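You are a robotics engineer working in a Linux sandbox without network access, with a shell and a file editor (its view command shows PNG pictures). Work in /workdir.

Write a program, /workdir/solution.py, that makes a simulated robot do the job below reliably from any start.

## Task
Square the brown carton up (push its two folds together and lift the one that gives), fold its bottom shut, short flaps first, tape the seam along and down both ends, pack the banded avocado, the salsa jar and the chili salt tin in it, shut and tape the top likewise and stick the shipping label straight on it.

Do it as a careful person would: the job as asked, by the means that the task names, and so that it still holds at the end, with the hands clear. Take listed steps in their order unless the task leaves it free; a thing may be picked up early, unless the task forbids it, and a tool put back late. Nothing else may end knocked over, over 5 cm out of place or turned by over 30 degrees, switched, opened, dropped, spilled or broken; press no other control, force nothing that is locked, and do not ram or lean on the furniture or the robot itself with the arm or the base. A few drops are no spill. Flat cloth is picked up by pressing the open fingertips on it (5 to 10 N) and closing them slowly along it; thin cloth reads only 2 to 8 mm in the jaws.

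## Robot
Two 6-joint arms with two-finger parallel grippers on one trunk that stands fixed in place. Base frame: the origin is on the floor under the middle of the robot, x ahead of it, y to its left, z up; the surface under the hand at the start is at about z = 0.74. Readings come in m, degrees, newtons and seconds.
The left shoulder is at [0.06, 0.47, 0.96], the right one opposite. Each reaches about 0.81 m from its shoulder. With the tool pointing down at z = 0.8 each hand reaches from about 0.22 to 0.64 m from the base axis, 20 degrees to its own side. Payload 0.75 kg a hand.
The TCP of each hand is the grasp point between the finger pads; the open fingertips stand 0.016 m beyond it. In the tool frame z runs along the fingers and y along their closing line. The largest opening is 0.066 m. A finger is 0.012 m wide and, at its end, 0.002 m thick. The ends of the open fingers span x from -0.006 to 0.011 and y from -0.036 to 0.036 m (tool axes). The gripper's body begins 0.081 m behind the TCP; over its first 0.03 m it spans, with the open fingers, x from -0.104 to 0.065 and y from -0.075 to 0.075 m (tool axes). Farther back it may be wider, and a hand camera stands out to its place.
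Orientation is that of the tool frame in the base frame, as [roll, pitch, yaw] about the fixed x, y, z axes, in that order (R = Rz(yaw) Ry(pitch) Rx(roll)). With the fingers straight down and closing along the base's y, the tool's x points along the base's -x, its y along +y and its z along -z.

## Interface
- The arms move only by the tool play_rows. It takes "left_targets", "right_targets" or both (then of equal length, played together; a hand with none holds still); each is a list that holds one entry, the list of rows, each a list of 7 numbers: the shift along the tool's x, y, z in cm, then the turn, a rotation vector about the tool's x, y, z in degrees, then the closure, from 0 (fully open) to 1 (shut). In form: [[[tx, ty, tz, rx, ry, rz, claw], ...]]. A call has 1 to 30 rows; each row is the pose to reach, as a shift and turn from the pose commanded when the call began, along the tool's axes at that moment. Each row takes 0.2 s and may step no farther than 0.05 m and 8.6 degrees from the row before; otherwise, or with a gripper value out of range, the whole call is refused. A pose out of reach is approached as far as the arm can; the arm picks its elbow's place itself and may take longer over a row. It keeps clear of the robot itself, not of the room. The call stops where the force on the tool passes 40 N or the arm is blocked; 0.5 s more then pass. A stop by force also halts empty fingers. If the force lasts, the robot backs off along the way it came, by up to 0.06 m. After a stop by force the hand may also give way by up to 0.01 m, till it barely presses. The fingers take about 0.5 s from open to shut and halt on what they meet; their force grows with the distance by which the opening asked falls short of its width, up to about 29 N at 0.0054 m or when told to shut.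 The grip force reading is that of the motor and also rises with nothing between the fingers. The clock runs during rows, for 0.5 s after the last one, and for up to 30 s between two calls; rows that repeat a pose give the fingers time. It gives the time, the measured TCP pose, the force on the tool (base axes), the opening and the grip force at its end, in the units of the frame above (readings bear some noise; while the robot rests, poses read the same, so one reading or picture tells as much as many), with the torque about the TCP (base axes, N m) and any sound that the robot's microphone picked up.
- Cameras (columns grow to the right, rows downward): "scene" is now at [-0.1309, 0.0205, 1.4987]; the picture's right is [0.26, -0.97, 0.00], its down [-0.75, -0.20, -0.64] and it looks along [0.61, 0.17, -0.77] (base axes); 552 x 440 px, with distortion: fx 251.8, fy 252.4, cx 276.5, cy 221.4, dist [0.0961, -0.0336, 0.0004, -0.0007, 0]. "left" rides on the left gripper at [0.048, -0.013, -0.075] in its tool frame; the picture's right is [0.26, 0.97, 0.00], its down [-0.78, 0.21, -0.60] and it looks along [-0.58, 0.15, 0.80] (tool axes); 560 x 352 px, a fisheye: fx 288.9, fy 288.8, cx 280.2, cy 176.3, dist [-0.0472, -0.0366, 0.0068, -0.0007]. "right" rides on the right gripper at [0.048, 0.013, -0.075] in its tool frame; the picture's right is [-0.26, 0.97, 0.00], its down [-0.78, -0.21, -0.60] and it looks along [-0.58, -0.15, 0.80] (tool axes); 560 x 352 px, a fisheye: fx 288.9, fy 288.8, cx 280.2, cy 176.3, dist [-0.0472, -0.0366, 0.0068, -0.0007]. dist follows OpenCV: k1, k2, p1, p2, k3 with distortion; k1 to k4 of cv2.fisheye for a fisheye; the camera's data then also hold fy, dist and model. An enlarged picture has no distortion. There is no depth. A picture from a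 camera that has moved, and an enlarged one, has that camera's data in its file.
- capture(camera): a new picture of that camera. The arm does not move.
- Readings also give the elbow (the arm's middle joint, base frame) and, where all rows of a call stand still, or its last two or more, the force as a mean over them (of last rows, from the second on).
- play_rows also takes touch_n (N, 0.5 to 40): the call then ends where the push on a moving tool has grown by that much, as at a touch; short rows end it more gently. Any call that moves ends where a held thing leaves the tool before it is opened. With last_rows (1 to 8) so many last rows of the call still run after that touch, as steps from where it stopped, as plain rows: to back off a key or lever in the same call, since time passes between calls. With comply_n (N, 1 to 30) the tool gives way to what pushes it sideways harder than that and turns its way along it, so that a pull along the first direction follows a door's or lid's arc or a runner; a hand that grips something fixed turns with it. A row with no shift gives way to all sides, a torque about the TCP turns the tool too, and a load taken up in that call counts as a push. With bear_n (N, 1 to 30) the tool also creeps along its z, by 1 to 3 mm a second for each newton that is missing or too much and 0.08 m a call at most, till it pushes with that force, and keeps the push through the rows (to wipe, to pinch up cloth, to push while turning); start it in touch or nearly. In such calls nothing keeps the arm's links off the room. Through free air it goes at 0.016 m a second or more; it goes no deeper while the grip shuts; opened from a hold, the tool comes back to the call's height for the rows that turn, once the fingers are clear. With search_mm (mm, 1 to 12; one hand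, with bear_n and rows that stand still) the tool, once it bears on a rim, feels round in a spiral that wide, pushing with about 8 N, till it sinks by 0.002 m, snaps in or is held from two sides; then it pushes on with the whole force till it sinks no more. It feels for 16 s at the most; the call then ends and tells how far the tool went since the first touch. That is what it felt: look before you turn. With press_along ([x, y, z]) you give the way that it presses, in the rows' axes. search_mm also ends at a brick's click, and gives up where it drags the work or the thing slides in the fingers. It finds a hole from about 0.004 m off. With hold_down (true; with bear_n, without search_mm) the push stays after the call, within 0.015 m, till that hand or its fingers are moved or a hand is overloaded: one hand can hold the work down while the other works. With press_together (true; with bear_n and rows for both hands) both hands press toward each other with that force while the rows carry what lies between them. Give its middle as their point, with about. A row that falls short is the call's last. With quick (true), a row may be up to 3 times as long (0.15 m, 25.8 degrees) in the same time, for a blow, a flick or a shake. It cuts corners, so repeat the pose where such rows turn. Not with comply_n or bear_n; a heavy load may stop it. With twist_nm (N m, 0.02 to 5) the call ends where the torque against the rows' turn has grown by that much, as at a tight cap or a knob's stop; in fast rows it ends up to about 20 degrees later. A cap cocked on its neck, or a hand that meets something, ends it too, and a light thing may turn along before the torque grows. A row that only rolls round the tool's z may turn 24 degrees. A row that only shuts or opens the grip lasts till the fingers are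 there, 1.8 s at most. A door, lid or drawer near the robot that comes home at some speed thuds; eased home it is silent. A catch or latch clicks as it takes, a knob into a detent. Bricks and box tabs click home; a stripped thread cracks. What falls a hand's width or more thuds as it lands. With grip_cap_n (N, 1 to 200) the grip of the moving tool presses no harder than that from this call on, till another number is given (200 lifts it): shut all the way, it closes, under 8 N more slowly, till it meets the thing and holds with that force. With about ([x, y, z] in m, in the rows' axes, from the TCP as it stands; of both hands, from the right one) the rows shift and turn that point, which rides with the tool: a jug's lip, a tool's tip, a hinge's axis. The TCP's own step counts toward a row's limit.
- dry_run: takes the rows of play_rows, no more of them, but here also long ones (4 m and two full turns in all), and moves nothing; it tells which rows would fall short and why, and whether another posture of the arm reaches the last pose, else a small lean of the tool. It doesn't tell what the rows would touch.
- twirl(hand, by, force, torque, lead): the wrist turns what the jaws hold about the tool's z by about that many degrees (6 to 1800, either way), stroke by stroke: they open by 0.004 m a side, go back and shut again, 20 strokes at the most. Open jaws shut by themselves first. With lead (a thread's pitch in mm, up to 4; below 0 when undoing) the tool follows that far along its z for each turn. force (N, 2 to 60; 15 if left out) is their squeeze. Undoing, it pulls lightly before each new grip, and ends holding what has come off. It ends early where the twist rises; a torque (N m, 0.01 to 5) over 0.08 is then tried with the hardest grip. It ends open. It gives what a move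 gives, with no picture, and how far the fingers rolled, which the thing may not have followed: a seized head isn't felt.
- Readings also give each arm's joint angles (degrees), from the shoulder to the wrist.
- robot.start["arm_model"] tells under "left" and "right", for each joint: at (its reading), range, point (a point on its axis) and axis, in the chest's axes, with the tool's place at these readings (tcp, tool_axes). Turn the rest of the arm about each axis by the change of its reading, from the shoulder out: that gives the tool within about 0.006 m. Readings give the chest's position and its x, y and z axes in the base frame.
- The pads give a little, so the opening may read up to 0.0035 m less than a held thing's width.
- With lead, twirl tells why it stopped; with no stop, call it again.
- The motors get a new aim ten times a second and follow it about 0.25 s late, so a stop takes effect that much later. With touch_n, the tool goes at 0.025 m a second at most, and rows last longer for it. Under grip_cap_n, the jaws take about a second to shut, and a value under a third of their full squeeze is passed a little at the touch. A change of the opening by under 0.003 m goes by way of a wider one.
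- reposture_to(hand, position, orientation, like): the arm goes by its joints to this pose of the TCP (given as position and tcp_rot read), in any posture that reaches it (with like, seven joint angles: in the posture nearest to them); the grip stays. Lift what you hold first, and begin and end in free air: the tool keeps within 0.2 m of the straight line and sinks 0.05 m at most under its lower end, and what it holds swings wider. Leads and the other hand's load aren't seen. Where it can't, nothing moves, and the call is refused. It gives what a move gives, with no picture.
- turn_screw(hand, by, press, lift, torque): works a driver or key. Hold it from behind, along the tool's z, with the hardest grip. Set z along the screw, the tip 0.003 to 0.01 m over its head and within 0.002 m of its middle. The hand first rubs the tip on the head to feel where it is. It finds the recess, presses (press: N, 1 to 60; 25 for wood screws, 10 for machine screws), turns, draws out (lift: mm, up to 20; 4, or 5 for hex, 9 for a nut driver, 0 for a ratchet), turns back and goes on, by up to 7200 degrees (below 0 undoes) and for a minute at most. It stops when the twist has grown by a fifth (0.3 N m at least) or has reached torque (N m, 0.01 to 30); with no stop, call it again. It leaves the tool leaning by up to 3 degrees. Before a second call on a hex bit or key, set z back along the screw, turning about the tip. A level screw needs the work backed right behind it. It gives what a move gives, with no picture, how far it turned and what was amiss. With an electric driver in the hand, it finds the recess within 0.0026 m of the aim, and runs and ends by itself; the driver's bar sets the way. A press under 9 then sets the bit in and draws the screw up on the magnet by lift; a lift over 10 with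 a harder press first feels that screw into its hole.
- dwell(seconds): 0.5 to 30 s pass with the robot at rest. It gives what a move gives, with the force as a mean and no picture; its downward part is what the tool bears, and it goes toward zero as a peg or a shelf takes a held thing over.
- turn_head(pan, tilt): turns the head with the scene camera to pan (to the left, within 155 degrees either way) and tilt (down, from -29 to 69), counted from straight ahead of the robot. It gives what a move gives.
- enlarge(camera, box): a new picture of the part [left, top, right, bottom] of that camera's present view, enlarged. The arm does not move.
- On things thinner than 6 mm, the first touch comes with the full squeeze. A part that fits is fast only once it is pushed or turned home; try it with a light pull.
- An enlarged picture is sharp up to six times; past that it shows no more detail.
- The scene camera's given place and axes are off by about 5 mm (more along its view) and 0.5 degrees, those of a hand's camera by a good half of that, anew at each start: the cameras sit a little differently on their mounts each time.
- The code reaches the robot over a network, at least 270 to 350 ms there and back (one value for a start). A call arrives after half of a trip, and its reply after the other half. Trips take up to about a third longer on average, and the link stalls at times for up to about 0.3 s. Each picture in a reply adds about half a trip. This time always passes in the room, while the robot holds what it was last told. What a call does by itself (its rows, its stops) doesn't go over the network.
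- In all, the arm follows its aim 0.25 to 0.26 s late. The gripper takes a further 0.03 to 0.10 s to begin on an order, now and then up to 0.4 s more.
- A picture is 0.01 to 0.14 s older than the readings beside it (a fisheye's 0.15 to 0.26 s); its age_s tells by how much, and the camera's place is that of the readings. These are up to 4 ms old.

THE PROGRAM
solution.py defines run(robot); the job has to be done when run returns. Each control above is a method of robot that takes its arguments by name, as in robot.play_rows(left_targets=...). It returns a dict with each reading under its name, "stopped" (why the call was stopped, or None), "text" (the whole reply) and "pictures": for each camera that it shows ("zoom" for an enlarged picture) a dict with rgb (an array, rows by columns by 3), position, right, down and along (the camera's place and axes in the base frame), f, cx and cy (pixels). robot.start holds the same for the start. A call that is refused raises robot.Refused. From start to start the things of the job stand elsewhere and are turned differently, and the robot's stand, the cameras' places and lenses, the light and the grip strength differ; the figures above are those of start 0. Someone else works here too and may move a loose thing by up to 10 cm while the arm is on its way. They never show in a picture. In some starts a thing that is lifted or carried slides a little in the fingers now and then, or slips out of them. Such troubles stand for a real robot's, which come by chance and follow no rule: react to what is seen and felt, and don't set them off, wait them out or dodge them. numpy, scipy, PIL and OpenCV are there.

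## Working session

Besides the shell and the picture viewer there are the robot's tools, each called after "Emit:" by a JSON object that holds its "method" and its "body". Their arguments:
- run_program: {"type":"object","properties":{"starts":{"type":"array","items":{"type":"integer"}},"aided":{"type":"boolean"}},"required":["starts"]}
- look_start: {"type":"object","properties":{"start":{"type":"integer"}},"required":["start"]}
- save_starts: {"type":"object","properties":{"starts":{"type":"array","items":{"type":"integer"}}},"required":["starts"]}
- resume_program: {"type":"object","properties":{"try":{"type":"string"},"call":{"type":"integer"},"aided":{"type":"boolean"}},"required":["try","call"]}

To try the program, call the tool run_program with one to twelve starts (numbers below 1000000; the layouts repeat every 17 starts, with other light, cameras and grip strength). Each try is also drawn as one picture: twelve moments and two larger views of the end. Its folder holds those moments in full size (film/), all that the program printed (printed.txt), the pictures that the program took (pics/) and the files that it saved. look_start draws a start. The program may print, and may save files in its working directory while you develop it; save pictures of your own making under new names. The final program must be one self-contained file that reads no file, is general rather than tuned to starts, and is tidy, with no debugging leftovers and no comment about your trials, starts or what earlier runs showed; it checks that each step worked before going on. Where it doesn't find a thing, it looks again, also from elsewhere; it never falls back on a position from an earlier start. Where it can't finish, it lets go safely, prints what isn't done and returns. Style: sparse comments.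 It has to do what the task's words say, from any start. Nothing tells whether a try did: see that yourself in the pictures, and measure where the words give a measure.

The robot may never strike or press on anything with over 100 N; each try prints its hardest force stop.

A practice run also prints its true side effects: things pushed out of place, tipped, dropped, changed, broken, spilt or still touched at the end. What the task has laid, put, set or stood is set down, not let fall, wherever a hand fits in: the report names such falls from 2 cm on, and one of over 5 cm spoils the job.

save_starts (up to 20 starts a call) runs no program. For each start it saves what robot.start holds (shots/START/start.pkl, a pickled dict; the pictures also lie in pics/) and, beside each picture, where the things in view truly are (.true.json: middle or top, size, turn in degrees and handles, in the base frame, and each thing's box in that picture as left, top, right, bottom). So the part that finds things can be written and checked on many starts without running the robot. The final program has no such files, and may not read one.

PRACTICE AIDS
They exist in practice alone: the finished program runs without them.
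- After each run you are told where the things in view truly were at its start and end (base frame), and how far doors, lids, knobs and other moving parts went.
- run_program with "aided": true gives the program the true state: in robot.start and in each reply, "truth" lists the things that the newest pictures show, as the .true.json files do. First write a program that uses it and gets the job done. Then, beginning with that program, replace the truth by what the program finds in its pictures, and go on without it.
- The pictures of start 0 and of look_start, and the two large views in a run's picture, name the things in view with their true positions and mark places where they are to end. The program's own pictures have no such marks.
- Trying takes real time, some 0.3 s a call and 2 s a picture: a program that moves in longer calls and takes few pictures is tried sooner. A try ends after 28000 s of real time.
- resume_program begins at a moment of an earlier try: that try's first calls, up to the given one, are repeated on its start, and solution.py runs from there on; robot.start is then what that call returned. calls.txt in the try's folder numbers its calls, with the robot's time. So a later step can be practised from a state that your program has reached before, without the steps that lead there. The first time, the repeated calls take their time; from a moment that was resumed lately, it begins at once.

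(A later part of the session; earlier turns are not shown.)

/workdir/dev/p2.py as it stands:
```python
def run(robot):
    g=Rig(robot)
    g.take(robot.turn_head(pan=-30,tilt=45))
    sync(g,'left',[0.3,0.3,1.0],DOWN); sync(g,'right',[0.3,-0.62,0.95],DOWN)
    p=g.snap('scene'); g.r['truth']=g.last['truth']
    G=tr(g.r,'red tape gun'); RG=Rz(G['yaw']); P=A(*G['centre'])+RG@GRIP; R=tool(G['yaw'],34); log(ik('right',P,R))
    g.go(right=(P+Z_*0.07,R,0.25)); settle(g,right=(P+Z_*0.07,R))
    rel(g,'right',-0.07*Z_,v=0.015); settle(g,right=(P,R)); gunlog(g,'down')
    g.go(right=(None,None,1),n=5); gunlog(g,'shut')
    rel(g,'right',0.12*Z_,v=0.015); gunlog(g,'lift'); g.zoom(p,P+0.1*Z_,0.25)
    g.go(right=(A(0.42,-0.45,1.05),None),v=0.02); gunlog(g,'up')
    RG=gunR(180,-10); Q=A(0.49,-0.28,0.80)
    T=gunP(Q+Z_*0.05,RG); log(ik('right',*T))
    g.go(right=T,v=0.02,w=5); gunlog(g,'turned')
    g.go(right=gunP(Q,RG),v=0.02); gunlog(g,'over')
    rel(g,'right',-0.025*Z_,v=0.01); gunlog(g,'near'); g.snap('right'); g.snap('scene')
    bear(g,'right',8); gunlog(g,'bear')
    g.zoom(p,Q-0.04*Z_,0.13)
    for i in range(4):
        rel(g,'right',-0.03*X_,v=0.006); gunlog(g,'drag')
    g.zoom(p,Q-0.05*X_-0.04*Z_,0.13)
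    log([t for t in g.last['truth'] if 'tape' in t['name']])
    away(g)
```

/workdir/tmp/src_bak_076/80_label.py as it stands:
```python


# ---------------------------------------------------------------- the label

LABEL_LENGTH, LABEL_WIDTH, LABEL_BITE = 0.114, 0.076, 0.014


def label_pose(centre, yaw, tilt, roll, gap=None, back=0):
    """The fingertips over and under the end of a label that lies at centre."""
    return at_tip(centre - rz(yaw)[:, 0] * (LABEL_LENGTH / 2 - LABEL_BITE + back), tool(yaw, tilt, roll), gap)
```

```bash
cd /workdir && cat src/dev.py dev/aid.py dev/t.py
```

```text
# ================= development only
import pickle, os, copy, time, traceback
np.set_printoptions(precision=4,suppress=True,linewidth=170)
LOG=open('log.txt','w') if os.environ.get('OFFLINE') is None else None
def fm(v,n=0,k=1): return '('+','.join('%.*f'%(n,x*k) for x in v)+')'
def mm(v): return fm(v,0,1000)
def log(*a): print(*a,file=LOG,flush=True)
DRY=False; TRUTH={}; MEM={}; NCALL=[0]; SC=[None]; PICS=True
_call=Rig.call
def call(self,name,**args):
    r=_call(self,name,**args); NCALL[0]+=1
    if 'truth' in r:
        [TRUTH.pop(k) for k in list(TRUTH) if 'carton' in k]; TRUTH.update({t['name']:t for t in r['truth']})
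    t=[l[:150] for l in r['text'].split('\n') if l.strip() and not l.startswith(('left_','right_','time','chest','head','right joints','left joints')) and 'truth' not in l and not l.startswith('stops so far')]
    if t and name not in('enlarge','capture'): log('   #%d'%NCALL[0],*t[:3])
    if 'left_position' in r: pickle.dump((name,args,{k:v for k,v in r.items() if k not in('pictures',)},{h:(a.q,a.aim,a.drag,a.trim,a.push,a.offset,a.goal) for h,a in self.arms.items()},NCALL[0]),open('hist.pkl','ab'))
    return r
Rig.call=call
def smark(name,sc,**extra):
    rig,eye=sc.rig,sc.eye
    st={k:v for k,v in rig.__dict__.items() if k not in('robot','tallest')}; st['reply']={k:v for k,v in rig.reply.items() if k!='pictures'}; st['arms']={h:dict(a.__dict__) for h,a in rig.arms.items()}
    pickle.dump((st,eye.correction,eye.whole,[],NCALL[0],dict(TRUTH)),open('mark_%s.pkl'%name,'wb'))
    extra.update(work=sc.work,gun_home=sc.gun_home,gun=sc.gun and (sc.gun.axes,sc.gun.origin))
    pickle.dump((sc.wood,{n:(t.place,t.yaw,t.height) for n,t in sc.things.items()},sc.carton and sc.carton.__dict__,extra),open('scene_%s.pkl'%name,'wb'))
    log('MARK',name,'call',NCALL[0],'t %.0f'%rig.reply['time_s'],time.strftime('%H:%M:%S'))
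def sresume(robot,run,name):
    st,corr,whole,more,n,T=pickle.load(open('/workdir/runs/%s/mark_%s.pkl'%(run,name),'rb'))
    rig=Rig.__new__(Rig); A={h:Arm(h) for h in HANDS}
    for h in HANDS: A[h].__dict__.update(st['arms'][h])
    rig.robot=robot; rig.sounds=[]; rig.tallest=TABLE_TOP; rig.side=-.68; rig.__dict__.update(st); rig.arms=A; eye=Eye.__new__(Eye); eye.rig=rig; eye.correction=corr; eye.whole=whole; NCALL[0]=n; TRUTH.update(T)
    f='/workdir/runs/%s/scene_%s.pkl'%(run,name)
    if not os.path.exists(f): sc=Scene(rig,eye); sc.survey(); return sc
    sc=Scene.__new__(Scene); sc.rig,sc.eye,sc.things,sc.carton=rig,eye,known_things(),None
    sc.wood,T,C,extra=pickle.load(open(f,'rb')); MEM.update(extra); sc.work,sc.gun_home,sc.gun=extra.get('work'),extra.get('gun_home'),None
    if extra.get('gun'): sc.gun=Gun(rig); sc.gun.seat(*extra['gun'])
    for n,t in sc.things.items(): t.place,t.yaw,t.height=T[n]
    if C: sc.carton=Carton(0,0,0); sc.carton.__dict__.update(C); sc.expect(sc.carton)
    SC[0]=sc
    return sc
def tr(n): return TRUTH.get(n)
def angles():
    s=''
    for n,t in TRUTH.items():
        if n=='brown carton': s='C%s y%.0f t%.0f'%(mm(t['centre']),t['yaw'],t['tilt'])+s
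        elif n.endswith('wall'):
            if 'w=' not in s: s+=' w=%.0f'%(180-t['now'] if 'back' in n else t['now'])
        elif n.endswith('flap') and abs(t['now'])>1.5: s+=' %s%s=%.0f'%(n.split()[2][0].replace('b','k'),n.split()[3][0],t['now'])
    return s
def brief(rig,tag='',hands=HANDS):
    log(tag,*[h[0]+mm(rig.tip(h))+'e'+mm(rig.pose(h)[0]-rig.goal(h)[0])+'F'+fm(rig.force(h)) for h in hands],angles())
def away(rig):
    rig.call('turn_head',pan=-100,tilt=-25); rig.call('capture',camera='scene')
def shot(eye,name,p,r=0.15):
    if DRY: return
    v=eye.look(np.array(p,float),r); cv2.imwrite('s_%s.png'%name,(255*(v.rgb[...,::-1]/255)**.75).astype(np.uint8)); return v
def handshot(rig,h,name):
    p=rig.call('capture',camera=h)['pictures'][h]; cv2.imwrite('s_%s.png'%name,p['rgb'][...,::-1]); return p
def guntrue(R0):
    t=tr('red tape gun'); c=vec(*t['centre']); h=vec(*t['handles'][0])-c
    def f(v):
        R=turn(v)@R0
        return np.r_[(R@vec(-0.093,-0.0175,0)-h)*1000,np.degrees(np.arccos(min(1,R[2,2])))-t['tilt'],v*.05]
    return c,turn(least_squares(f,np.zeros(3)).x)@R0
def gunlog(rig,gun,tag,k=None):
    p,R=rig.pose('right'); RG=R@gun.axes; x=(); f=(lambda P:mm(P)) if k is None else (lambda P:mm((P-k.centre-Z*CARD)@np.c_[k.u,k.n,Z]))
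    if tr('red tape gun') and not DRY:
        c,Rt=guntrue(RG); x=('true',f(c+Rt@ROLLER),'dR',fm(rotvec(RG.T@Rt)),'grip',mm(Rt.T@(p-c)))
    log(tag,'goal',f(rig.goal('right')[0]+rig.goal('right')[1]@gun.roller),'est',f(p+R@gun.roller),*x,'F',fm(rig.force('right')),'g%.1f'%(rig.gap('right')*1000),angles())
TN={'tray':'goods tray','avocado':'banded avocado','jar':'salsa jar','tin':'chili salt tin','label':'shipping label','tape gun':'red tape gun','flat carton':'brown carton'}
def klog(k):
    l,r=tr('brown carton left wall'),tr('brown carton right wall'); e=''
    if l and r and not DRY:
        l,r=vec(*l['centre']),vec(*r['centre']); e='err%s y%+.1f'%(mm((k.centre-(rz(k.yaw)@turn(X*90*k.lying))[:,2]*.051-(l+r)/2)[:2]),wrap(k.yaw-heading(r-l),180))
    log('  carton',mm(k.centre),'y%.1f s%.1f'%(k.yaw,k.skew),fm(list(k.flaps.values())),'%.2f'%k.score,e,'|',angles().partition(' t')[2][2:])
def glog(tag,n,k=None):
    t=tr(TN[n]); log('  ',tag,n,'none' if not t else (mm(vec(*t['centre']) if k is None else (vec(*t['centre'])-k.centre*vec(1,1,0))@rz(k.yaw)),'y%.0f t%.0f'%(t['yaw'],t['tilt'])))
def after(owner,name,f):
    get=(lambda:globals()[name]) if owner is None else (lambda:getattr(owner,name)); old=get()
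    def new(*a,**k):
        r=old(*a,**k); f(r,*a,**k); return r
    new.__name__=name
    if owner is None: globals()[name]=new
    else: setattr(owner,name,new)
def lf(r,sc,name,near,reach):
    t=sc.things[name]; T=tr(TN[name]); e=''
    if r and T and not DRY:
        y=T['yaw']+90*(name=='label'); e='err'+mm(t.place[:2]-vec(*T['centre'][:2])-rz(y)[:2,0]*{'avocado':-.0055,'flat carton':.07}.get(name,0))+' y%+.0f'%wrap(t.yaw-y,t.period)
    log('  look',name,*((mm(t.place),'y%.0f'%t.yaw,'%.2f'%t.score,e) if r else ('NO',)))
after(Scene,'look_for',lf)
after(Carton,'fit',lambda r,k,*a:klog(k))
after(Gun,'fit',lambda r,g,*a:gunlog(g.rig,g,'  gunfit %.2f'%r))
after(None,'plan_squaring',lambda r,*a:log('  plan %.0f'%r[0],r[1] is not None and mm(r[1]),r[2]))
after(None,'lift_fold',lambda r,rig,f,y,A,*a:brief(rig,'  lift%d'%A[-1]))
after(Rig,'feel',lambda r,rig,h,*a,**k:brief(rig,'  feel %s'%r,[h]))
after(Rig,'pinch',lambda r,rig,h:brief(rig,'  pinch %.1f'%(1000*r),[h]))
after(Rig,'release',lambda r,rig,h,*a:brief(rig,'  release',[h]))
for n in('overbend','start_short_flap','fold_short_flaps','fold_long_flap','hold_flaps_shut','slide_carton','stroke'): after(None,n,lambda r,rig,*a,n=n:brief(rig,'  '+n))
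for n in('run_tape','tape_shows','pick_up','lower','sight_gun','open_flat','take_label'): after(None,n,lambda r,*a,n=n:log('  '+n,r))
after(None,'lower_into_carton',lambda r,sc,n,*a:glog('in',n,sc.carton))
_move=Rig.move
def move(self,*a,**k):
    r=_move(self,*a,**k)
    if k.get('swing')==4 and SC[0] and SC[0].gun: gunlog(self,SC[0].gun,'   t',SC[0].carton)
    return r
Rig.move=move
NAMES=[s.__name__ for _,s in STEPS]
def job(robot,res=None,upto=None):
    sc=None
    try:
        if res: sc=sresume(robot,*res); first=NAMES.index(res[1])+1 if res[1] in NAMES else 0
        else: sc=set_up(robot); first=0; log([a.offset.round(1) for a in sc.rig.arms.values()],sc.eye.correction,sc.rig.side); smark('cal',sc)
        SC[0]=sc
        for i,n in list(enumerate(NAMES))[first:]:
            MEM['step']=n; globals()[n](sc)
            if PICS: shot(sc.eye,'%d'%i,sc.carton.block().centre,.17)
            smark(n,sc)
            if n==upto: break
        else: log('ALL DONE'); return sc
    except Exception as e:
        log('FAILED',MEM.get('step'),repr(e),'' if isinstance(e,Failed) else traceback.format_exc())
        if sc: shot(sc.eye,'fail',vec(.42,-.17,.8),.3); brief(sc.rig)
    if sc: away(sc.rig)
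    return sc
def run(robot): job(robot)
```

```bash
cd /workdir && cat src/65_tape.py src/80_label.py
```

```text
# ---------------------------------------------------------------- the tape gun

GRIP, ROLLER, ROLLER_RADIUS = vec(-0.056, -0.0175, 0), vec(0.1415, -0.0505, 0), 0.012
GUN_BODY = np.vstack([lattice((-153, -33), (-28, -6), (-18, 18)), drum(55, (-29, 0, 29), 33.5, 7.5),
                      lattice((130, 153), (-62, -25), (-29, 29))])
GUN_HEIGHT, HANDLE = TABLE + 0.029, 0.0215


class Gun:
    """The gun in the right hand; its x runs from the handle to the roller, its z along the roll's axis."""

    def __init__(self, rig):
        self.rig = rig
        self.seat(tool(0, 52, 180).T, tool(0, 52, 180).T @ -(GRIP - Z * 0.005))

    def seat(self, axes, origin):
        """Takes the gun's axes and origin in the tool frame."""
        self.axes, self.origin, self.roller = axes, origin, origin + axes @ ROLLER

    def carry(self):
        arm = self.rig.arms['right']
        arm.load, arm.lever = (0.3, self.origin + self.axes @ X * 0.02), self.roller
        arm.held = self.origin + GUN_BODY @ self.axes.T

    def fit(self, view):
        """Finds the gun's seat in the fingers from its red hub and the dark end of its roller."""
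        p, R = self.rig.pose('right')
        tone, size, grip = tones(view.rgb), view.metres_per_pixel(p), -self.axes.T @ self.origin
        marks = ((tone[..., 1], 0.25, 37, (33.5, 7.5), 25), (-tone[..., 0], 0.4, 12, (141.5, -50.5), 27))

        def score(tried, scale):
            turns, total = Rotation.from_rotvec(tried[:, :3], degrees=True).as_matrix(), 0
            for image, step, radius, centre, height in marks:
                image, rings = cv2.GaussianBlur(image, (0, 0), 0.5 * scale / size), []
                for r in (max(1, radius - 1500 * scale), radius + 1500 * scale):
                    local = (drum(r, (height,), *centre) - grip) @ turns.transpose(0, 2, 1) + tried[:, None, 3:]
                    rings.append(sample(image, view.project(p + local @ (R @ self.axes).T)))
                total = total + np.tanh((rings[0] - rings[1]) / step).mean(1) / 2
            return total

        x, value = anneal(score, np.zeros(6), vec(0.7, 5, 0.5, 0.008, 0.001, 0.004),
                          (0.006, 0.005, 0.004, 0.003, 0.002, 0.0015, 0.0015))
        axes = self.axes @ turn(x[:3])
        self.seat(axes, self.axes @ x[3:] - axes @ grip)
        return value

    def pose(self, roller, travel, lean, push=None):
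        """The hand's pose with the roller at a place and the handle leaning back from the upright."""
        R = np.c_[-Z, -travel, np.cross(Z, travel)] @ rz(-lean) @ self.axes.T
        return roller - R @ self.roller, R, 0, push


def gun_way(grip, yaw, axes):
    """Down to the grip of the lying gun; the hand turns a little off its line where the wrist would be at a limit."""
    ways = [[(grip + Z * 0.11, rz(yaw + off) @ axes.T), (grip + Z * 0.025, R), (grip, R)]
            for off in (0, 4, -4, 8, -8, 12, -12) for R in [rz(yaw + off) @ tool(0, 37, 180)]]
    return max(ways, key=lambda way: min(8, ease('right', way)))


def fetch_gun(scene):
    rig = scene.rig
    for _ in range(5):
        lying, gun = scene.find('tape gun'), Gun(rig)
        over, near, grasp = gun_way(lying.place + rz(lying.yaw) @ GRIP, lying.yaw, gun.axes)
        rig.enter('right', [(*over, JAWS), near, grasp])
        if not scene.moved('tape gun', 0.012):
            rig.move(right=(near[0] + Z * 0.02, near[1]), step=0.015)
            rig.settle('right')
            rig.move(right=grasp, step=0.01)
            rig.pinch('right')
            if rig.holds('right', HANDLE, 0.005):
                gun.carry()
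                rig.move(right=over, step=0.012)
                if rig.holds('right', HANDLE, 0.005):
                    scene.gun, scene.gun_home = gun, scene.gun_home or (lying.place, lying.yaw)
                    return gun
            rig.release('right')
            rig.move(right=over)
        rig.park('right')
    raise Failed('the tape gun could not be picked up')


def put_gun_down(scene, gun, centre, yaw):
    rig, lying = scene.rig, scene.things['tape gun']
    over, near, grasp = gun_way(centre - rz(yaw) @ gun.axes.T @ gun.origin, yaw, gun.axes)
    rig.enter('right', [over, near, grasp])
    rig.move(right=near, step=0.01)
    rig.arms['right'].load = (0, np.zeros(3))
    rig.move(right=(*grasp, None, -Z), step=0.004)
    rig.release('right')
    lying.place, lying.yaw, scene.gun = centre, yaw, None
    rig.move(right=[(near[0] + Z * 0.02,), over])


def gun_aside(scene):
    """Place and yaw for the gun well out of the way, or None if it is no nearer than that."""
    place = vec(0.44, max(scene.rig.side + 0.115, -0.64), GUN_HEIGHT)
    return (place, 5) if scene.things['tape gun'].place[1] > place[1] + 0.025 else None


def tape_pose(gun, carton, along, up, lean, onward=0, down=0, across=0):
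    """The roller's axis by along and up from the middle of the shut top, pushed toward the near end and down."""
    return gun.pose(carton.at(along, across, CARD + up), -carton.u, lean, -carton.u * onward - Z * down)


def tape_way(gun, carton):
    r, F, leg = ROLLER_RADIUS, 8, np.interp(carton.depth, (WALL, WALL + FLAP), (0.05, 0.058))
    wall = END + r
    stages = ([(wall + 0.025, -0.05, 15, 0, 0, -0.11), (wall + 0.025, -0.05, 15)],
              [(wall + 0.008, -0.048, 15), (wall, -0.036, 15, 10.5)],
              [(wall, 0.004, 15, 10.5), (END - 0.02, r + 0.008, 14)],
              [(END - 0.022, r, 12, 0, F), (-0.01, r, 0, 1, F)],
              [(0.03 - END, r, -35, 0, F)],
              [(0.012 - END, r, -55, 0, F), (-END, r, -60, 0, 4), (-wall, 0.008, -66, 0, 1),
               (-wall - 0.003, -0.012, -66, 0, 1)],
              [(-wall, -0.012, -66, -F, 1), (-wall, -leg, -66, -F, 1)],
              [(-wall, -leg - 0.004, -38, -F, 1)],
              [(-wall - 0.035, -leg - 0.004, -38), (-wall - 0.035, 0.04, -30)])
    return [[tape_pose(gun, carton, *step) for step in stage] for stage in stages]


def steady_pose(carton, over=0, force=0):
    return at_tip(carton.at(0.005, 0.04, CARD + over), tool(carton.yaw - 62, 60, -90), 0, -Z * force)


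def sight_gun(scene, gun):
    """Shows the upright gun to the head camera, since it settles in the fingers as it turns."""
    rig, carton = scene.rig, scene.carton
    show = gun.pose(carton.at(0.104, -0.16) * vec(1, 1, 0) + Z * 0.89, rz(carton.yaw + 140)[:, 0], 0)
    rig.enter('right', [show] + sum(tape_way(gun, carton), []))
    for _ in range(2):
        p, R = rig.pose('right')
        seen = gun.fit(scene.eye.look(p + R @ (gun.origin + gun.axes @ X * 0.03), 0.13)) > 0.6
        gun.carry()
        if seen and rig.holds('right', HANDLE, 0.005):
            return True
    return False


def run_tape(rig, gun, carton):
    """Up the far end, along the seam and down the near end; tells whether tape was heard to run all the way."""
    way, ran = tape_way(gun, carton), []
    hold_flaps_shut(rig, carton)
    for k, stage in enumerate(way):
        if k == 4:
            p = rig.goal('left')[0]
            rig.move(left=[(p + Z * 0.03,), (p + Z * 0.04 + carton.n * 0.2,)])
        rig.sounds = []
        rig.move(right=stage, step=0.02 if k in (0, 8) else 0.008, swing=4)
        ran.append('rip' in rig.sounds)
        if k == 4:
            p, R, *_ = steady_pose(carton, 0.025)
            rig.move(left=[(p - R[:, 2] * vec(0.12, 0.12, 0) + Z * 0.02, R, 0), (p, R)])
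            rig.move(left=steady_pose(carton, 0, 20), step=0.006)
    rig.shift('left', Z * 0.05)
    rig.park('left')
    return ran[2] and ran[3] and ran[6]


def tape_shows(scene):
    """Whether the tape shows all along the seam and down the near end."""
    carton = scene.carton
    view = scene.eye.look(carton.at(-0.02, 0, -0.02), 0.14)
    points = [carton.at(along, 0, CARD) for along in np.linspace(-0.09, 0.09, 7)] + [carton.at(-END, 0, -0.018)]
    across = np.linspace(-0.015, 0.015, 7)[:, None] * carton.n
    seen = sample(tones(view.rgb), view.project(np.array(points)[:, None] + across)) - scene.wood
    return (np.median(seen[..., 1], 1) > 0.04).all()


def tape_seam(scene, rest):
    """rest is the place and yaw at which the gun is laid down afterwards."""
    rig, carton = scene.rig, scene.carton
    for _ in range(3):
        gun = fetch_gun(scene)
        ran = sight_gun(scene, gun) and run_tape(rig, gun, carton)
        if rig.holds('right', HANDLE, 0.005):
            put_gun_down(scene, gun, *rest)
        else:
            rig.release('right')
        rig.park('right')
        if tape_shows(scene):
            carton.flaps = dict.fromkeys(FLAPS, 90)
        scene.measure()
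        if ran and tape_shows(scene):
            return
    raise Failed('the tape did not take')


def tape_bottom(scene):
    gun = scene.things['tape gun']
    tape_seam(scene, gun.place[1] > -0.5 and gun_aside(scene) or (gun.place, gun.yaw))


def tape_top(scene):
    tape_seam(scene, scene.gun_home)


# ---------------------------------------------------------------- the label

LABEL_LENGTH, LABEL_BITE, LABEL_ACROSS = 0.114, 0.014, 0.022


def label_pose(centre, yaw, tilt, roll, gap=None, back=0):
    """The fingertips over and under the end of a label that lies at centre."""
    return at_tip(centre - rz(yaw)[:, 0] * (LABEL_LENGTH / 2 - LABEL_BITE + back), tool(yaw, tilt, roll), gap)


def laying_way(carton, roll):
    """The hanging label's free end touches first; then the fingers swing down round it."""
    end = carton.at(LABEL_LENGTH / 2, LABEL_ACROSS, CARD)
    arc = ((39, 0.092, 0.03), (39, 0.092, 0.012), (36, 0.092, 0), (25, 0.093, 0), (13, 0.094, 0), (3, 0.094, 0))
    return [at_tip(end + (Z * sin(a) - carton.u * cos(a)) * r + Z * over, tool(carton.yaw, 63, roll)) for a, r, over in arc]


def take_label(scene):
    """Pinches the end that stands out of the feeder and draws the label off; gives the hand's roll."""
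    rig = scene.rig
    for _ in range(4):
        label = scene.find('label')
        ways = {roll: [label_pose(label.place + Z * 0.01, label.yaw, 65, roll, 0.024, 0.04),
                       label_pose(label.place, label.yaw, 65, roll)] + laying_way(scene.carton, roll) for roll in (-90, 90)}
        roll = max(ways, key=lambda roll: ease('left', ways[roll]))
        rig.enter('left', ways[roll])
        rig.settle('left')
        rig.move(left=ways[roll][1], step=0.008)
        rig.settle('left')
        rig.pinch('left')
        p, back = rig.goal('left')[0], -rz(label.yaw)[:, 0]
        rig.move(left=[(p + back * b + Z * up,) for b, up in ((0.02, 0.005), (0.06, 0.015), (0.1, 0.035), (0.1, 0.085))],
                 step=0.008)
        if not scene.look_for('label', label.place, 0.03):
            return roll
        rig.park('left')
    raise Failed('the label could not be taken from the feeder')


def stick_label(scene):
    rig, carton = scene.rig, scene.measure()
    way, R = laying_way(carton, take_label(scene)), tool(carton.yaw + 110, 30)
    rig.move(left=[(vec(*rig.goal('left')[0][:2], way[0][0][2]),)] + way[:2], step=0.02)
    rig.settle('left')
    rig.move(left=way[2:], step=0.005)
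    rig.enter('right', [at_tip(carton.at(along, LABEL_ACROSS, 0.02), R, 0) for along in (0, 0.05, -0.05)])
    rig.settle('right')
    rig.feel('right', -Z, 5, 0.04)
    p = rig.goal('right')[0]

    def wipe(*stops):
        rig.move(right=[(p + carton.u * along + Z * up, None, None, -Z * 5 * (up == 0)) for along, up in stops], step=0.008)

    wipe((0.045, 0), (0.045, 0.012), (0, 0.012), (0, 0))
    rig.move(left=(rig.goal('left')[0] + Z * 0.003, None, 0.008), rows=4)
    rig.shift('left', -carton.u * 0.036, step=0.004)
    rig.shift('left', Z * 0.05 - carton.u * 0.03)
    rig.park('left')
    wipe((-0.05, 0), (-0.05, 0.02))
    rig.park('right')
    carton = scene.measure()
    label = Thing('label', carton.centre[2] + CARD, [(cuboid((-57, 57), (-38, 38), (0,)), 'white', 1)], 180)
    label.search(scene.eye.look(carton.centre, 0.15), scene.wood, carton.centre, 0.05)
    if label.score < 0.4 or abs(wrap(label.yaw - carton.yaw, 180)) > 15:
        raise Failed('the label does not lie straight on the carton')
```

```bash
cd /workdir && grep -v '^  look' runs/077_start4/log.txt | cut -c1-190 | head -90
```

```text
[array([ 0.3,  0.3, -0.4, -0.8,  1.8, -0.5]), array([ 1.3,  0.3,  0.1, -3.8,  1.2, -1.6])] [ 0.1094  0.2797  0.3006 -0.0036 -0.0019 -0.0008] -0.87
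MARK cal call 56 t 56 15:54:14
  plan 12 (410,-240,750) 0.03
  feel True r(445,-268,752)e(-1,1,-0)F(1,1,12) C(422,-201,742) y-65 t0 w=2
  stroke l(245,451,1023)e(-1,1,-0)F(1,-0,-1) r(408,-239,753)e(-0,0,0)F(5,3,0) C(384,-174,742) y-62 t0 w=2
  plan 9 (410,-230,750) 0
  feel True r(411,-239,752)e(-0,1,0)F(1,-0,12) C(383,-175,742) y-63 t0 w=2
  stroke l(245,451,1024)e(-1,1,-0)F(0,0,0) r(408,-227,753)e(-1,-0,1)F(-3,-2,1) C(381,-163,742) y-62 t0 w=2
  plan 12 (409,-227,750) 0
  feel True l(322,-65,742)e(-1,-1,-0)F(5,-10,-1) C(380,-163,742) y-62 t0 w=2
  feel True r(495,-389,743)e(0,1,1)F(14,-1,-2) C(380,-163,742) y-62 t0 w=2
  feel True r(483,-373,743)e(-3,-2,0)F(-13,-5,9) C(375,-154,742) y-62 t0 w=2
  lift8 l(319,-59,742)e(-2,4,0)F(1,-1,22) r(481,-366,759)e(-4,4,-3)F(16,-10,-5) C(373,-150,742) y-62 t0 w=9
  lift34 l(319,-59,742)e(-2,4,0)F(-11,22,4) r(472,-345,821)e(-2,4,0)F(14,-10,0) C(375,-151,742) y-61 t0 w=36
  lift90 l(338,-95,767)e(-0,1,-8)F(6,-14,-7) r(432,-273,879)e(-6,9,-3)F(13,0,0) C(395,-192,742) y-61 t0 w=97
  overbend l(293,469,1062)e(-1,-1,-1)F(4,-1,2) r(464,-331,931)e(0,-0,-2)F(-0,0,-6) C(391,-182,742) y-61 t0 w=76
  open_flat True
  carton (347,-222,814) y-61.1 s-13.5 (-3,-1,0,1) 0.53  | w=76
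MARK square_up call 128 t 190 15:55:48
  release r(446,-100,943)e(-0,-2,3)F(2,1,1) C(373,-211,861) y-29 t90 w=72
  carton (422,-165,912) y-28.6 s-17.0 (1,-1,-4,3) 0.60 err(-2,-4) y+0.5 |  w=72
MARK turn_bottom_up call 140 t 219 15:56:08
  start_short_flap l(292,469,1062)e(-2,-1,-1)F(1,0,-1) r(512,-217,1026)e(-0,-1,-3)F(-0,-0,-3) C(372,-205,861) y-30 t90 rb=15 w=77
  carton (426,-158,912) y-29.7 s-12.1 (19,-1,-6,-1) 0.61 err(5,-5) y+0.7 |  rb=15 w=77
  start_short_flap l(292,469,1062)e(-3,-1,-1)F(0,0,0) r(337,-106,1029)e(1,-1,-1)F(-0,0,-6) C(368,-214,861) y-36 t90 lb=22 w=83 rb=15
  carton (421,-166,912) y-35.6 s-6.2 (19,-1,14,-3) 0.61 err(4,-5) y+0.4 |  rb=15 lb=22 w=83
  fold_short_flaps l(331,-100,1010)e(1,-0,-3)F(1,-2,-5) r(407,-195,903)e(4,-4,2)F(8,4,3) C(349,-226,861) y-44 t90 rb=98 w=91 lb=61 ft=3
  fold_long_flap l(409,-137,938)e(20,13,-13)F(5,1,5) r(405,-194,903)e(1,-3,2)F(2,0,2) C(344,-263,861) y-30 t90 kb=5 rb=96 w=87 lb=60 kt=-2 ft=3
  carton (451,-148,912) y-45.9 s-4.3 (86,54,86,-2) 0.33 err(77,71) y-22.7 |  rb=58 lb=60 w=87
  carton (382,-228,912) y-23.2 s1.6 (86,49,86,-2) 0.40 err(9,-9) y-0.0 |  rb=58 lb=60 w=87
   #189 stopped in row 17 (right hand): the force on the tool passed its limit at 40 N (the readings are from after the stop); the commanded pose is now the m
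  fold_long_flap l(292,470,1058)e(-2,-0,-4)F(-3,0,-2) r(399,-225,982)e(0,0,0)F(2,1,3) C(374,-235,861) y-26 t90 fb=5 rb=58 lb=61 w=90 ft=-8 kt=8
  carton (411,-177,912) y-24.6 s0.9 (86,48,86,33) 0.43 err(13,-6) y+1.3 |  rb=58 lb=61 w=86 ft=-8
MARK fold_bottom call 194 t 356 15:57:39
  pinch 21.7 r(396,-579,759)e(4,0,1)F(-3,2,5) C(363,-233,861) y-26 t90 ft=-8
  gunfit 0.64 goal (455,-357,898) est (454,-355,900) true (465,-355,899) dR (-0,1,2) grip (-50,-16,8) F (-0,0,-0) g21.7 C(363,-233,861) y-26 t90 rb=58 w=86 lb=61 ft=-8
  sight_gun True
   #216 stopped in row 10 (left hand): the force on the tool passed its limit at 44 N (the readings are from after the stop); the commanded pose is now the me
  hold_flaps_shut l(349,-159,955)e(0,0,0)F(-2,6,0) r(461,-389,1071)e(-3,2,-1)F(1,1,-2) C(371,-238,861) y-26 t90 lb=61 kb=5 w=90 rb=58 ft=-4
   t goal (140,-0,-50) est (133,-0,-48) true (139,10,-50) dR (3,1,1) grip (-49,-20,7) F (-21,-2,-9) g21.7 C(370,-238,861) y-26 t90 lb=61 kb=3 w=89 rb=58 kt=5
   t goal (116,0,-36) est (67,16,-34) true (73,17,-38) dR (-3,-1,1) grip (-49,-21,6) F (24,6,1) g21.7 C(334,-224,861) y-26 t90 lb=60 rb=58 w=87 kt=5
   t goal (83,-0,20) est (78,-0,16) true (85,-1,13) dR (-4,-1,1) grip (-49,-20,6) F (22,4,5) g21.7 C(334,-223,861) y-26 t90 lb=60 rb=58 w=87 kt=5
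   t goal (-10,0,12) est (-16,-8,-1) true (-8,-4,-4) dR (-2,-0,1) grip (-51,-21,7) F (13,7,1) g21.7 C(268,-187,861) y-23 t90 rb=58 w=87 lb=60 ft=-4 kt=5
   t goal (-74,0,12) est (-50,-11,11) true (-36,-6,14) dR (-1,0,2) grip (-53,-23,7) F (9,-3,7) g21.7 C(268,-132,878) y5 t91 fb=-2 w=86 rb=58 lb=60 kt=5
   t goal (-118,-0,-12) est (-84,3,30) true (-63,4,57) dR (-3,-1,8) grip (-58,-20,7) F (8,2,17) g23.8 C(270,-125,872) y5 t91 w=86 lb=59 fb=-2 kb=-2 rb=58 ft=-6 kt=6
   t goal (-116,-0,-58) est (-65,-6,-14) true (-42,-34,47) dR (-21,-10,14) grip (-60,-22,4) F (9,-1,15) g30.4 C(266,-148,874) y-9 t85 lb=59 w=90 fb=-2 rb=74 ft=-4 kt=6
   t goal (-116,-0,-62) est (-62,-4,-35) true (-17,-33,-4) dR (-16,-9,12) grip (-61,-23,4) F (2,-0,-0) g26.9 C(275,-152,860) y-8 t79 w=94 kb=-2 rb=64 lb=59 fb=-6 ft=-9 kt=6
   t goal (-151,-0,40) est (-124,1,58) true (-92,5,61) dR (3,-1,7) grip (-62,-21,6) F (6,-0,-5) g22.7 C(260,-121,894) y5 t97 w=85 ft=-7 fb=-3 rb=58 kt=6 kb=-3 lb=59
  run_tape False
  release r(400,-577,760)e(-0,2,1)F(-3,2,-5) C(281,-148,861) y-18 t90 ft=-7
  tape_shows False
  carton (438,-130,912) y-18.7 s-0.5 (86,48,86,26) 0.34  |  fb=-2 rb=58 w=86 lb=59 ft=-7
  carton (398,-113,912) y-20.3 s4.5 (86,42,86,27) 0.37  |  fb=-2 rb=58 w=86 lb=59 ft=-7
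  carton (500,-147,912) y-20.0 s-0.3 (86,49,86,21) 0.36  |  fb=-2 rb=58 w=86 lb=59 ft=-7
FAILED tape_bottom Failed('the carton was not found') 
 l(286,472,1061)e(-8,3,-2)F(2,0,-0) r(289,-470,1063)e(-5,-0,1)F(1,-0,-4) C(281,-148,861) y-18 t90 fb=-2 rb=58 w=86 lb=59 ft=-7
```

```bash
cd /workdir && for s in 3 6 2; do echo == $s; grep -v '^  look' runs/077_start$s/log.txt | cut -c1-170 | sed -n '3,/MARK square_up\|FAILED/p' | head -22; done
```

```text
== 3
  plan 10 (380,-70,750) -0.03
  feel True r(431,-77,753)e(-0,-0,-0)F(0,0,10) C(422,-7,742) y-86 t0 w=2
  stroke l(244,451,1024)e(-2,1,0)F(-0,-0,-0) r(379,-72,753)e(-0,0,-0)F(6,9,1) C(375,-2,742) y-87 t0 w=2
  plan 8 (381,-73,750) -0.03
  feel True l(343,109,741)e(1,-0,0)F(7,-6,-4) C(373,-4,742) y-87 t0 w=2
  feel True r(360,-258,746)e(-1,0,0)F(7,2,-6) C(373,-4,742) y-87 t0 w=2
   #94 stopped in row 4 (right hand): the force on the tool passed its limit at 40 N (the readings are from after the stop); the commanded pose is now the me
  feel True r(361,-247,746)e(-3,4,0)F(-0,-1,-4) C(373,-4,742) y-87 t0 w=2
  lift8 l(350,119,742)e(9,8,1)F(5,1,-7) r(360,-217,772)e(-3,9,7)F(7,-4,-8) C(382,12,748) y-89 t3 w=2
  lift34 l(358,110,756)e(17,-1,15)F(-1,11,-8) r(362,-200,832)e(-0,4,8)F(-1,-11,-1) C(388,2,750) y-90 t5 w=42
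  lift90 l(350,58,801)e(7,-15,27)F(8,-6,-8) r(353,-124,887)e(-5,4,1)F(-5,-7,2) C(378,-47,773) y-91 t18 w=112
  overbend l(286,473,1065)e(-9,4,3)F(2,-0,1) r(361,-182,941)e(-0,-0,6)F(0,0,-5) C(378,-21,742) y-92 t0 w=75
  open_flat True
  carton (328,-37,814) y-91.8 s-15.3 (2,1,-1,-1) 0.61  | w=75
MARK square_up call 109 t 174 15:55:33
== 6
  plan 10 (370,-179,750) 0
  feel True l(426,-3,741)e(1,-0,0)F(12,-12,-1) C(390,-112,742) y-107 t0 w=2
  feel True r(317,-355,745)e(1,-0,0)F(6,-1,-5) C(390,-112,742) y-107 t0 w=2
   #81 stopped in row 3 (right hand): the force on the tool passed its limit at 45 N (the readings are from after the stop); the commanded pose is now the me
  feel True r(320,-348,746)e(-0,3,1)F(-1,0,-4) C(390,-112,742) y-107 t0 w=2
  lift8 l(428,-3,744)e(2,-1,3)F(9,-10,-6) r(324,-322,771)e(-1,14,6)F(5,-0,-8) C(393,-102,742) y-108 t0 w=2
  lift34 l(412,-35,774)e(-14,-32,33)F(5,-5,-6) r(331,-303,828)e(-0,13,4)F(0,0,-7) C(393,-102,742) y-108 t0 w=2
  lift90 l(403,-65,814)e(-12,-28,39)F(10,-12,-4) r(350,-239,885)e(-4,4,-1)F(-5,-4,1) C(393,-102,742) y-108 t0 w=2
  overbend l(282,476,1061)e(-13,8,-1)F(4,0,2) r(340,-295,939)e(2,-0,4)F(1,2,-6) C(393,-102,742) y-108 t0 w=2
  open_flat True
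  carton (333,-101,814) y-108.6 s-12.1 (3,3,2,3) 0.28  | w=2
  carton (368,-28,814) y-106.1 s-2.4 (1,9,-3,2) 0.35  | w=2
  carton (322,-13,814) y-107.0 s-2.8 (0,3,-0,-2) 0.27  | w=2
FAILED square_up Failed('the carton was not found') 
== 2
  plan -1 (370,-190,750) -0.03
  pinch 21.6 r(436,-446,757)e(2,-0,-1)F(-4,0,3) C(379,-45,742) y-72 t0 w=2
  release r(402,-640,757)e(3,-2,3)F(-1,1,-1) C(379,-45,742) y-72 t0
  plan 12 (402,-113,750) 0
  feel True l(347,62,743)e(-0,0,0)F(5,-6,-6) C(379,-45,742) y-72 t0 w=2
  feel True r(458,-291,745)e(1,-2,1)F(9,2,-5) C(379,-45,742) y-72 t0 w=2
  feel True r(451,-270,745)e(0,-0,0)F(-4,-4,5) C(375,-35,742) y-72 t0 w=2
  lift8 l(344,72,743)e(-2,7,0)F(0,2,18) r(445,-263,763)e(-5,5,-1)F(11,-9,-7) C(372,-28,747) y-73 t3 w=2
  lift34 l(347,69,744)e(1,5,1)F(-9,17,0) r(440,-240,826)e(-3,6,2)F(3,-10,0) C(376,-31,743) y-72 t1 w=38
  lift90 l(354,26,775)e(-3,-3,-1)F(7,-6,-6) r(413,-167,881)e(-8,6,-4)F(-6,-6,5) C(385,-82,742) y-72 t0 w=97
  overbend l(292,470,1064)e(-3,0,2)F(2,0,0) r(436,-224,935)e(-1,1,-0)F(2,1,-5) C(382,-71,742) y-71 t0 w=76
  open_flat True
  carton (338,-103,814) y-72.6 s-14.4 (-1,1,2,0) 0.58  | w=76
MARK square_up call 122 t 199 15:55:58
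```

```bash
cd /workdir && cat tmp/data.py tmp/p2.py dryall.sh; cat src/20_camera.py
```

```text
exec(open('/workdir/tmp/u2.py').read())
def truth(s):
    T={}
    for f in glob.glob('/workdir/shots/%d/pics/*.true.json'%(s%17)): T.update({t['name']:t for t in json.load(open(f))['things']})
    for d in ('030_start%d'%(s%17),'063_start%d'%(s%17+17)):
        for f in glob.glob('/workdir/runs/%s/mark_*.pkl'%d): T={**pickle.load(open(f,'rb'))[5],**T} if len(pickle.load(open(f,'rb')))>5 else T
    G={9:(.421,-.494,4),10:(.421,-.6,24),11:(.395,-.406,26),12:(.446,-.469,0),13:(.519,-.506,7),14:(.443,-.361,18),15:(.421,-.516,25),16:(.426,-.591,14),5:(.497,-.593,16),6:(.447,-.459,16),7:(.427,-.574,16)}
    if s%17 in G: g=G[s%17]; T['red tape gun']=dict(centre=[g[0],g[1],.769],yaw=g[2])
    if 'brown carton' not in T and 'brown carton inside' in T:
        t=T['brown carton inside']; T['brown carton']=dict(centre=vec(*t['top'][:2],.742)+rz(t['yaw'])[:,1]*.045,yaw=t['yaw'])
    return T
def pics(s,c=True):
    d='063_start%d'%s; F=sorted(glob.glob('/workdir/runs/%s/pics/*zoom.png'%d))[17:]; k=corr(d) if c else np.zeros(6)
    return dict(zip(('L','M','R','tray','label','gun','flat'),[view(f,k) for f in F]))
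exec(open('/workdir/tmp/data.py').read())
import time
def fake(s):
    T=truth(s); sc=Scene.__new__(Scene); sc.things=known_things(); sc.carton=None
    for n,tn in (('tray','goods tray'),('avocado','banded avocado'),('jar','salsa jar'),('tin','chili salt tin'),('label','shipping label'),('tape gun','red tape gun'),('flat carton','brown carton')):
        if tn not in T: continue
        t=sc.things[n]; t.yaw=T[tn]['yaw']+90*(n=='label'); t.place=vec(*T[tn]['centre'][:2],t.height)+rz(t.yaw)[:,0]*{'avocado':-.0055,'flat carton':.07}.get(n,0)
    return sc
if __name__=='__main__':
  for s in range(17):
    sc=fake(s); sc.things['flat carton'].place=None; sc.carton=Carton(vec(.41,min(-.17,sc.things['tray'].place[1]-.36),.843),-30,.103); o=[]; t0=time.time()
    for n in GOODS:
        p=plan_packing(sc,n)
        if p[0]>4: o.append('%s direct %.0f'%(n,p[0]))
        else:
            try: p=plan_relay(sc,n); o.append('%s relay %.0f t%.0f %s'%(n,p[0],np.degrees(np.arccos(-p[1][0][1][2,2])),mm(p[2][-1][0][:2])))
            except Failed as e: o.append('%s FAIL'%n)
        sc.things[n].place=None
    print(s,'y %.2f'%sc.carton.centre[1],mm(sc.things['tape gun'].place[:2]) if sc.things['tape gun'].place is not None else '','gap %.0f'%(1000*clearance(sc.things['tray'].place+cuboid((-100,0,100),(-80,0,80),(0,))@rz(sc.things['tray'].yaw).T,[sc.carton.block()])),*o,'%.1fs'%(time.time()-t0),sep=' | ',flush=True)
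#!/bin/bash
cd /workdir; ./mk.sh; L=${@:-$(seq 0 16)}; echo $L | tr ' ' '\n' | xargs -P2 -n1 sh -c 'python3 dry.py $0 > tmp/dry_$0.txt 2>&1'; for i in $L; do cat tmp/dry_$i.txt; done | cut -c1-220 | sed 's/commands<//'

# ---------------------------------------------------------------- pictures

class View:
    def __init__(self, picture, correction=np.zeros(6)):
        self.data, self.rgb = picture, picture['rgb'].astype(np.float32)
        self.f, self.centre = picture['f'], vec(picture['cx'], picture['cy'])
        self.size = vec(*picture['rgb'].shape[1::-1])
        self.correct(correction)

    def correct(self, correction):
        d = self.data
        self.axes = turn(correction[:3]) @ np.c_[d['right'], d['down'], d['along']]
        self.origin = np.array(d['position']) + correction[3:]

    def project(self, points):
        """Pixels of points; lens distortion is left out, since only enlarged pictures are measured."""
        v = (np.asarray(points) - self.origin) @ self.axes
        return self.centre + self.f * v[..., :2] / v[..., 2:]

    def ray(self, pixels):
        xy = (np.asarray(pixels, float) - self.centre) / self.f
        return np.concatenate([xy, np.ones_like(xy[..., :1])], -1) @ self.axes.T

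    def lift(self, pixels, height):
        d = self.ray(pixels)
        return self.origin + d * (height - self.origin[2]) / d[..., 2:]

    def metres_per_pixel(self, point):
        return (point - self.origin) @ self.axes[:, 2] / self.f


def sample(image, pixels, border=cv2.BORDER_REPLICATE):
    flat = np.asarray(pixels, np.float32).reshape(1, -1, 2)
    parts = [cv2.remap(image, flat[:, i:i + 30000], None, cv2.INTER_LINEAR, borderMode=border)[0]
             for i in range(0, flat.shape[1], 30000)]
    return np.concatenate(parts).reshape(*np.shape(pixels)[:-1], *image.shape[2:])


class Eye:
    """The head camera, with the error of its mount taken out."""

    def __init__(self, rig):
        self.rig, self.correction = rig, np.zeros(6)
        rig.call('turn_head', pan=-10, tilt=48)
        self.whole = rig.call('capture', camera='scene')['pictures']['scene']

    def look(self, point, radius):
        w = self.whole
        v = (point - w['position']) @ np.c_[w['right'], w['down'], w['along']]
        xy = v[:2] / v[2]
        r2 = xy @ xy
        middle = vec(w['cx'], w['cy']) + w['f'] * xy * (1 + w['dist'][0] * r2 + w['dist'][1] * r2 ** 2)
        size = vec(*w['rgb'].shape[1::-1])
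        half = np.minimum(size / size[1] * radius * w['f'] / v[2], size / 2)
        middle = np.clip(middle, half, size - half)
        box = [int(round(c)) for c in (*(middle - half), *(middle + half))]
        return View(self.rig.call('enlarge', camera='scene', box=box)['pictures']['zoom'], self.correction)
```

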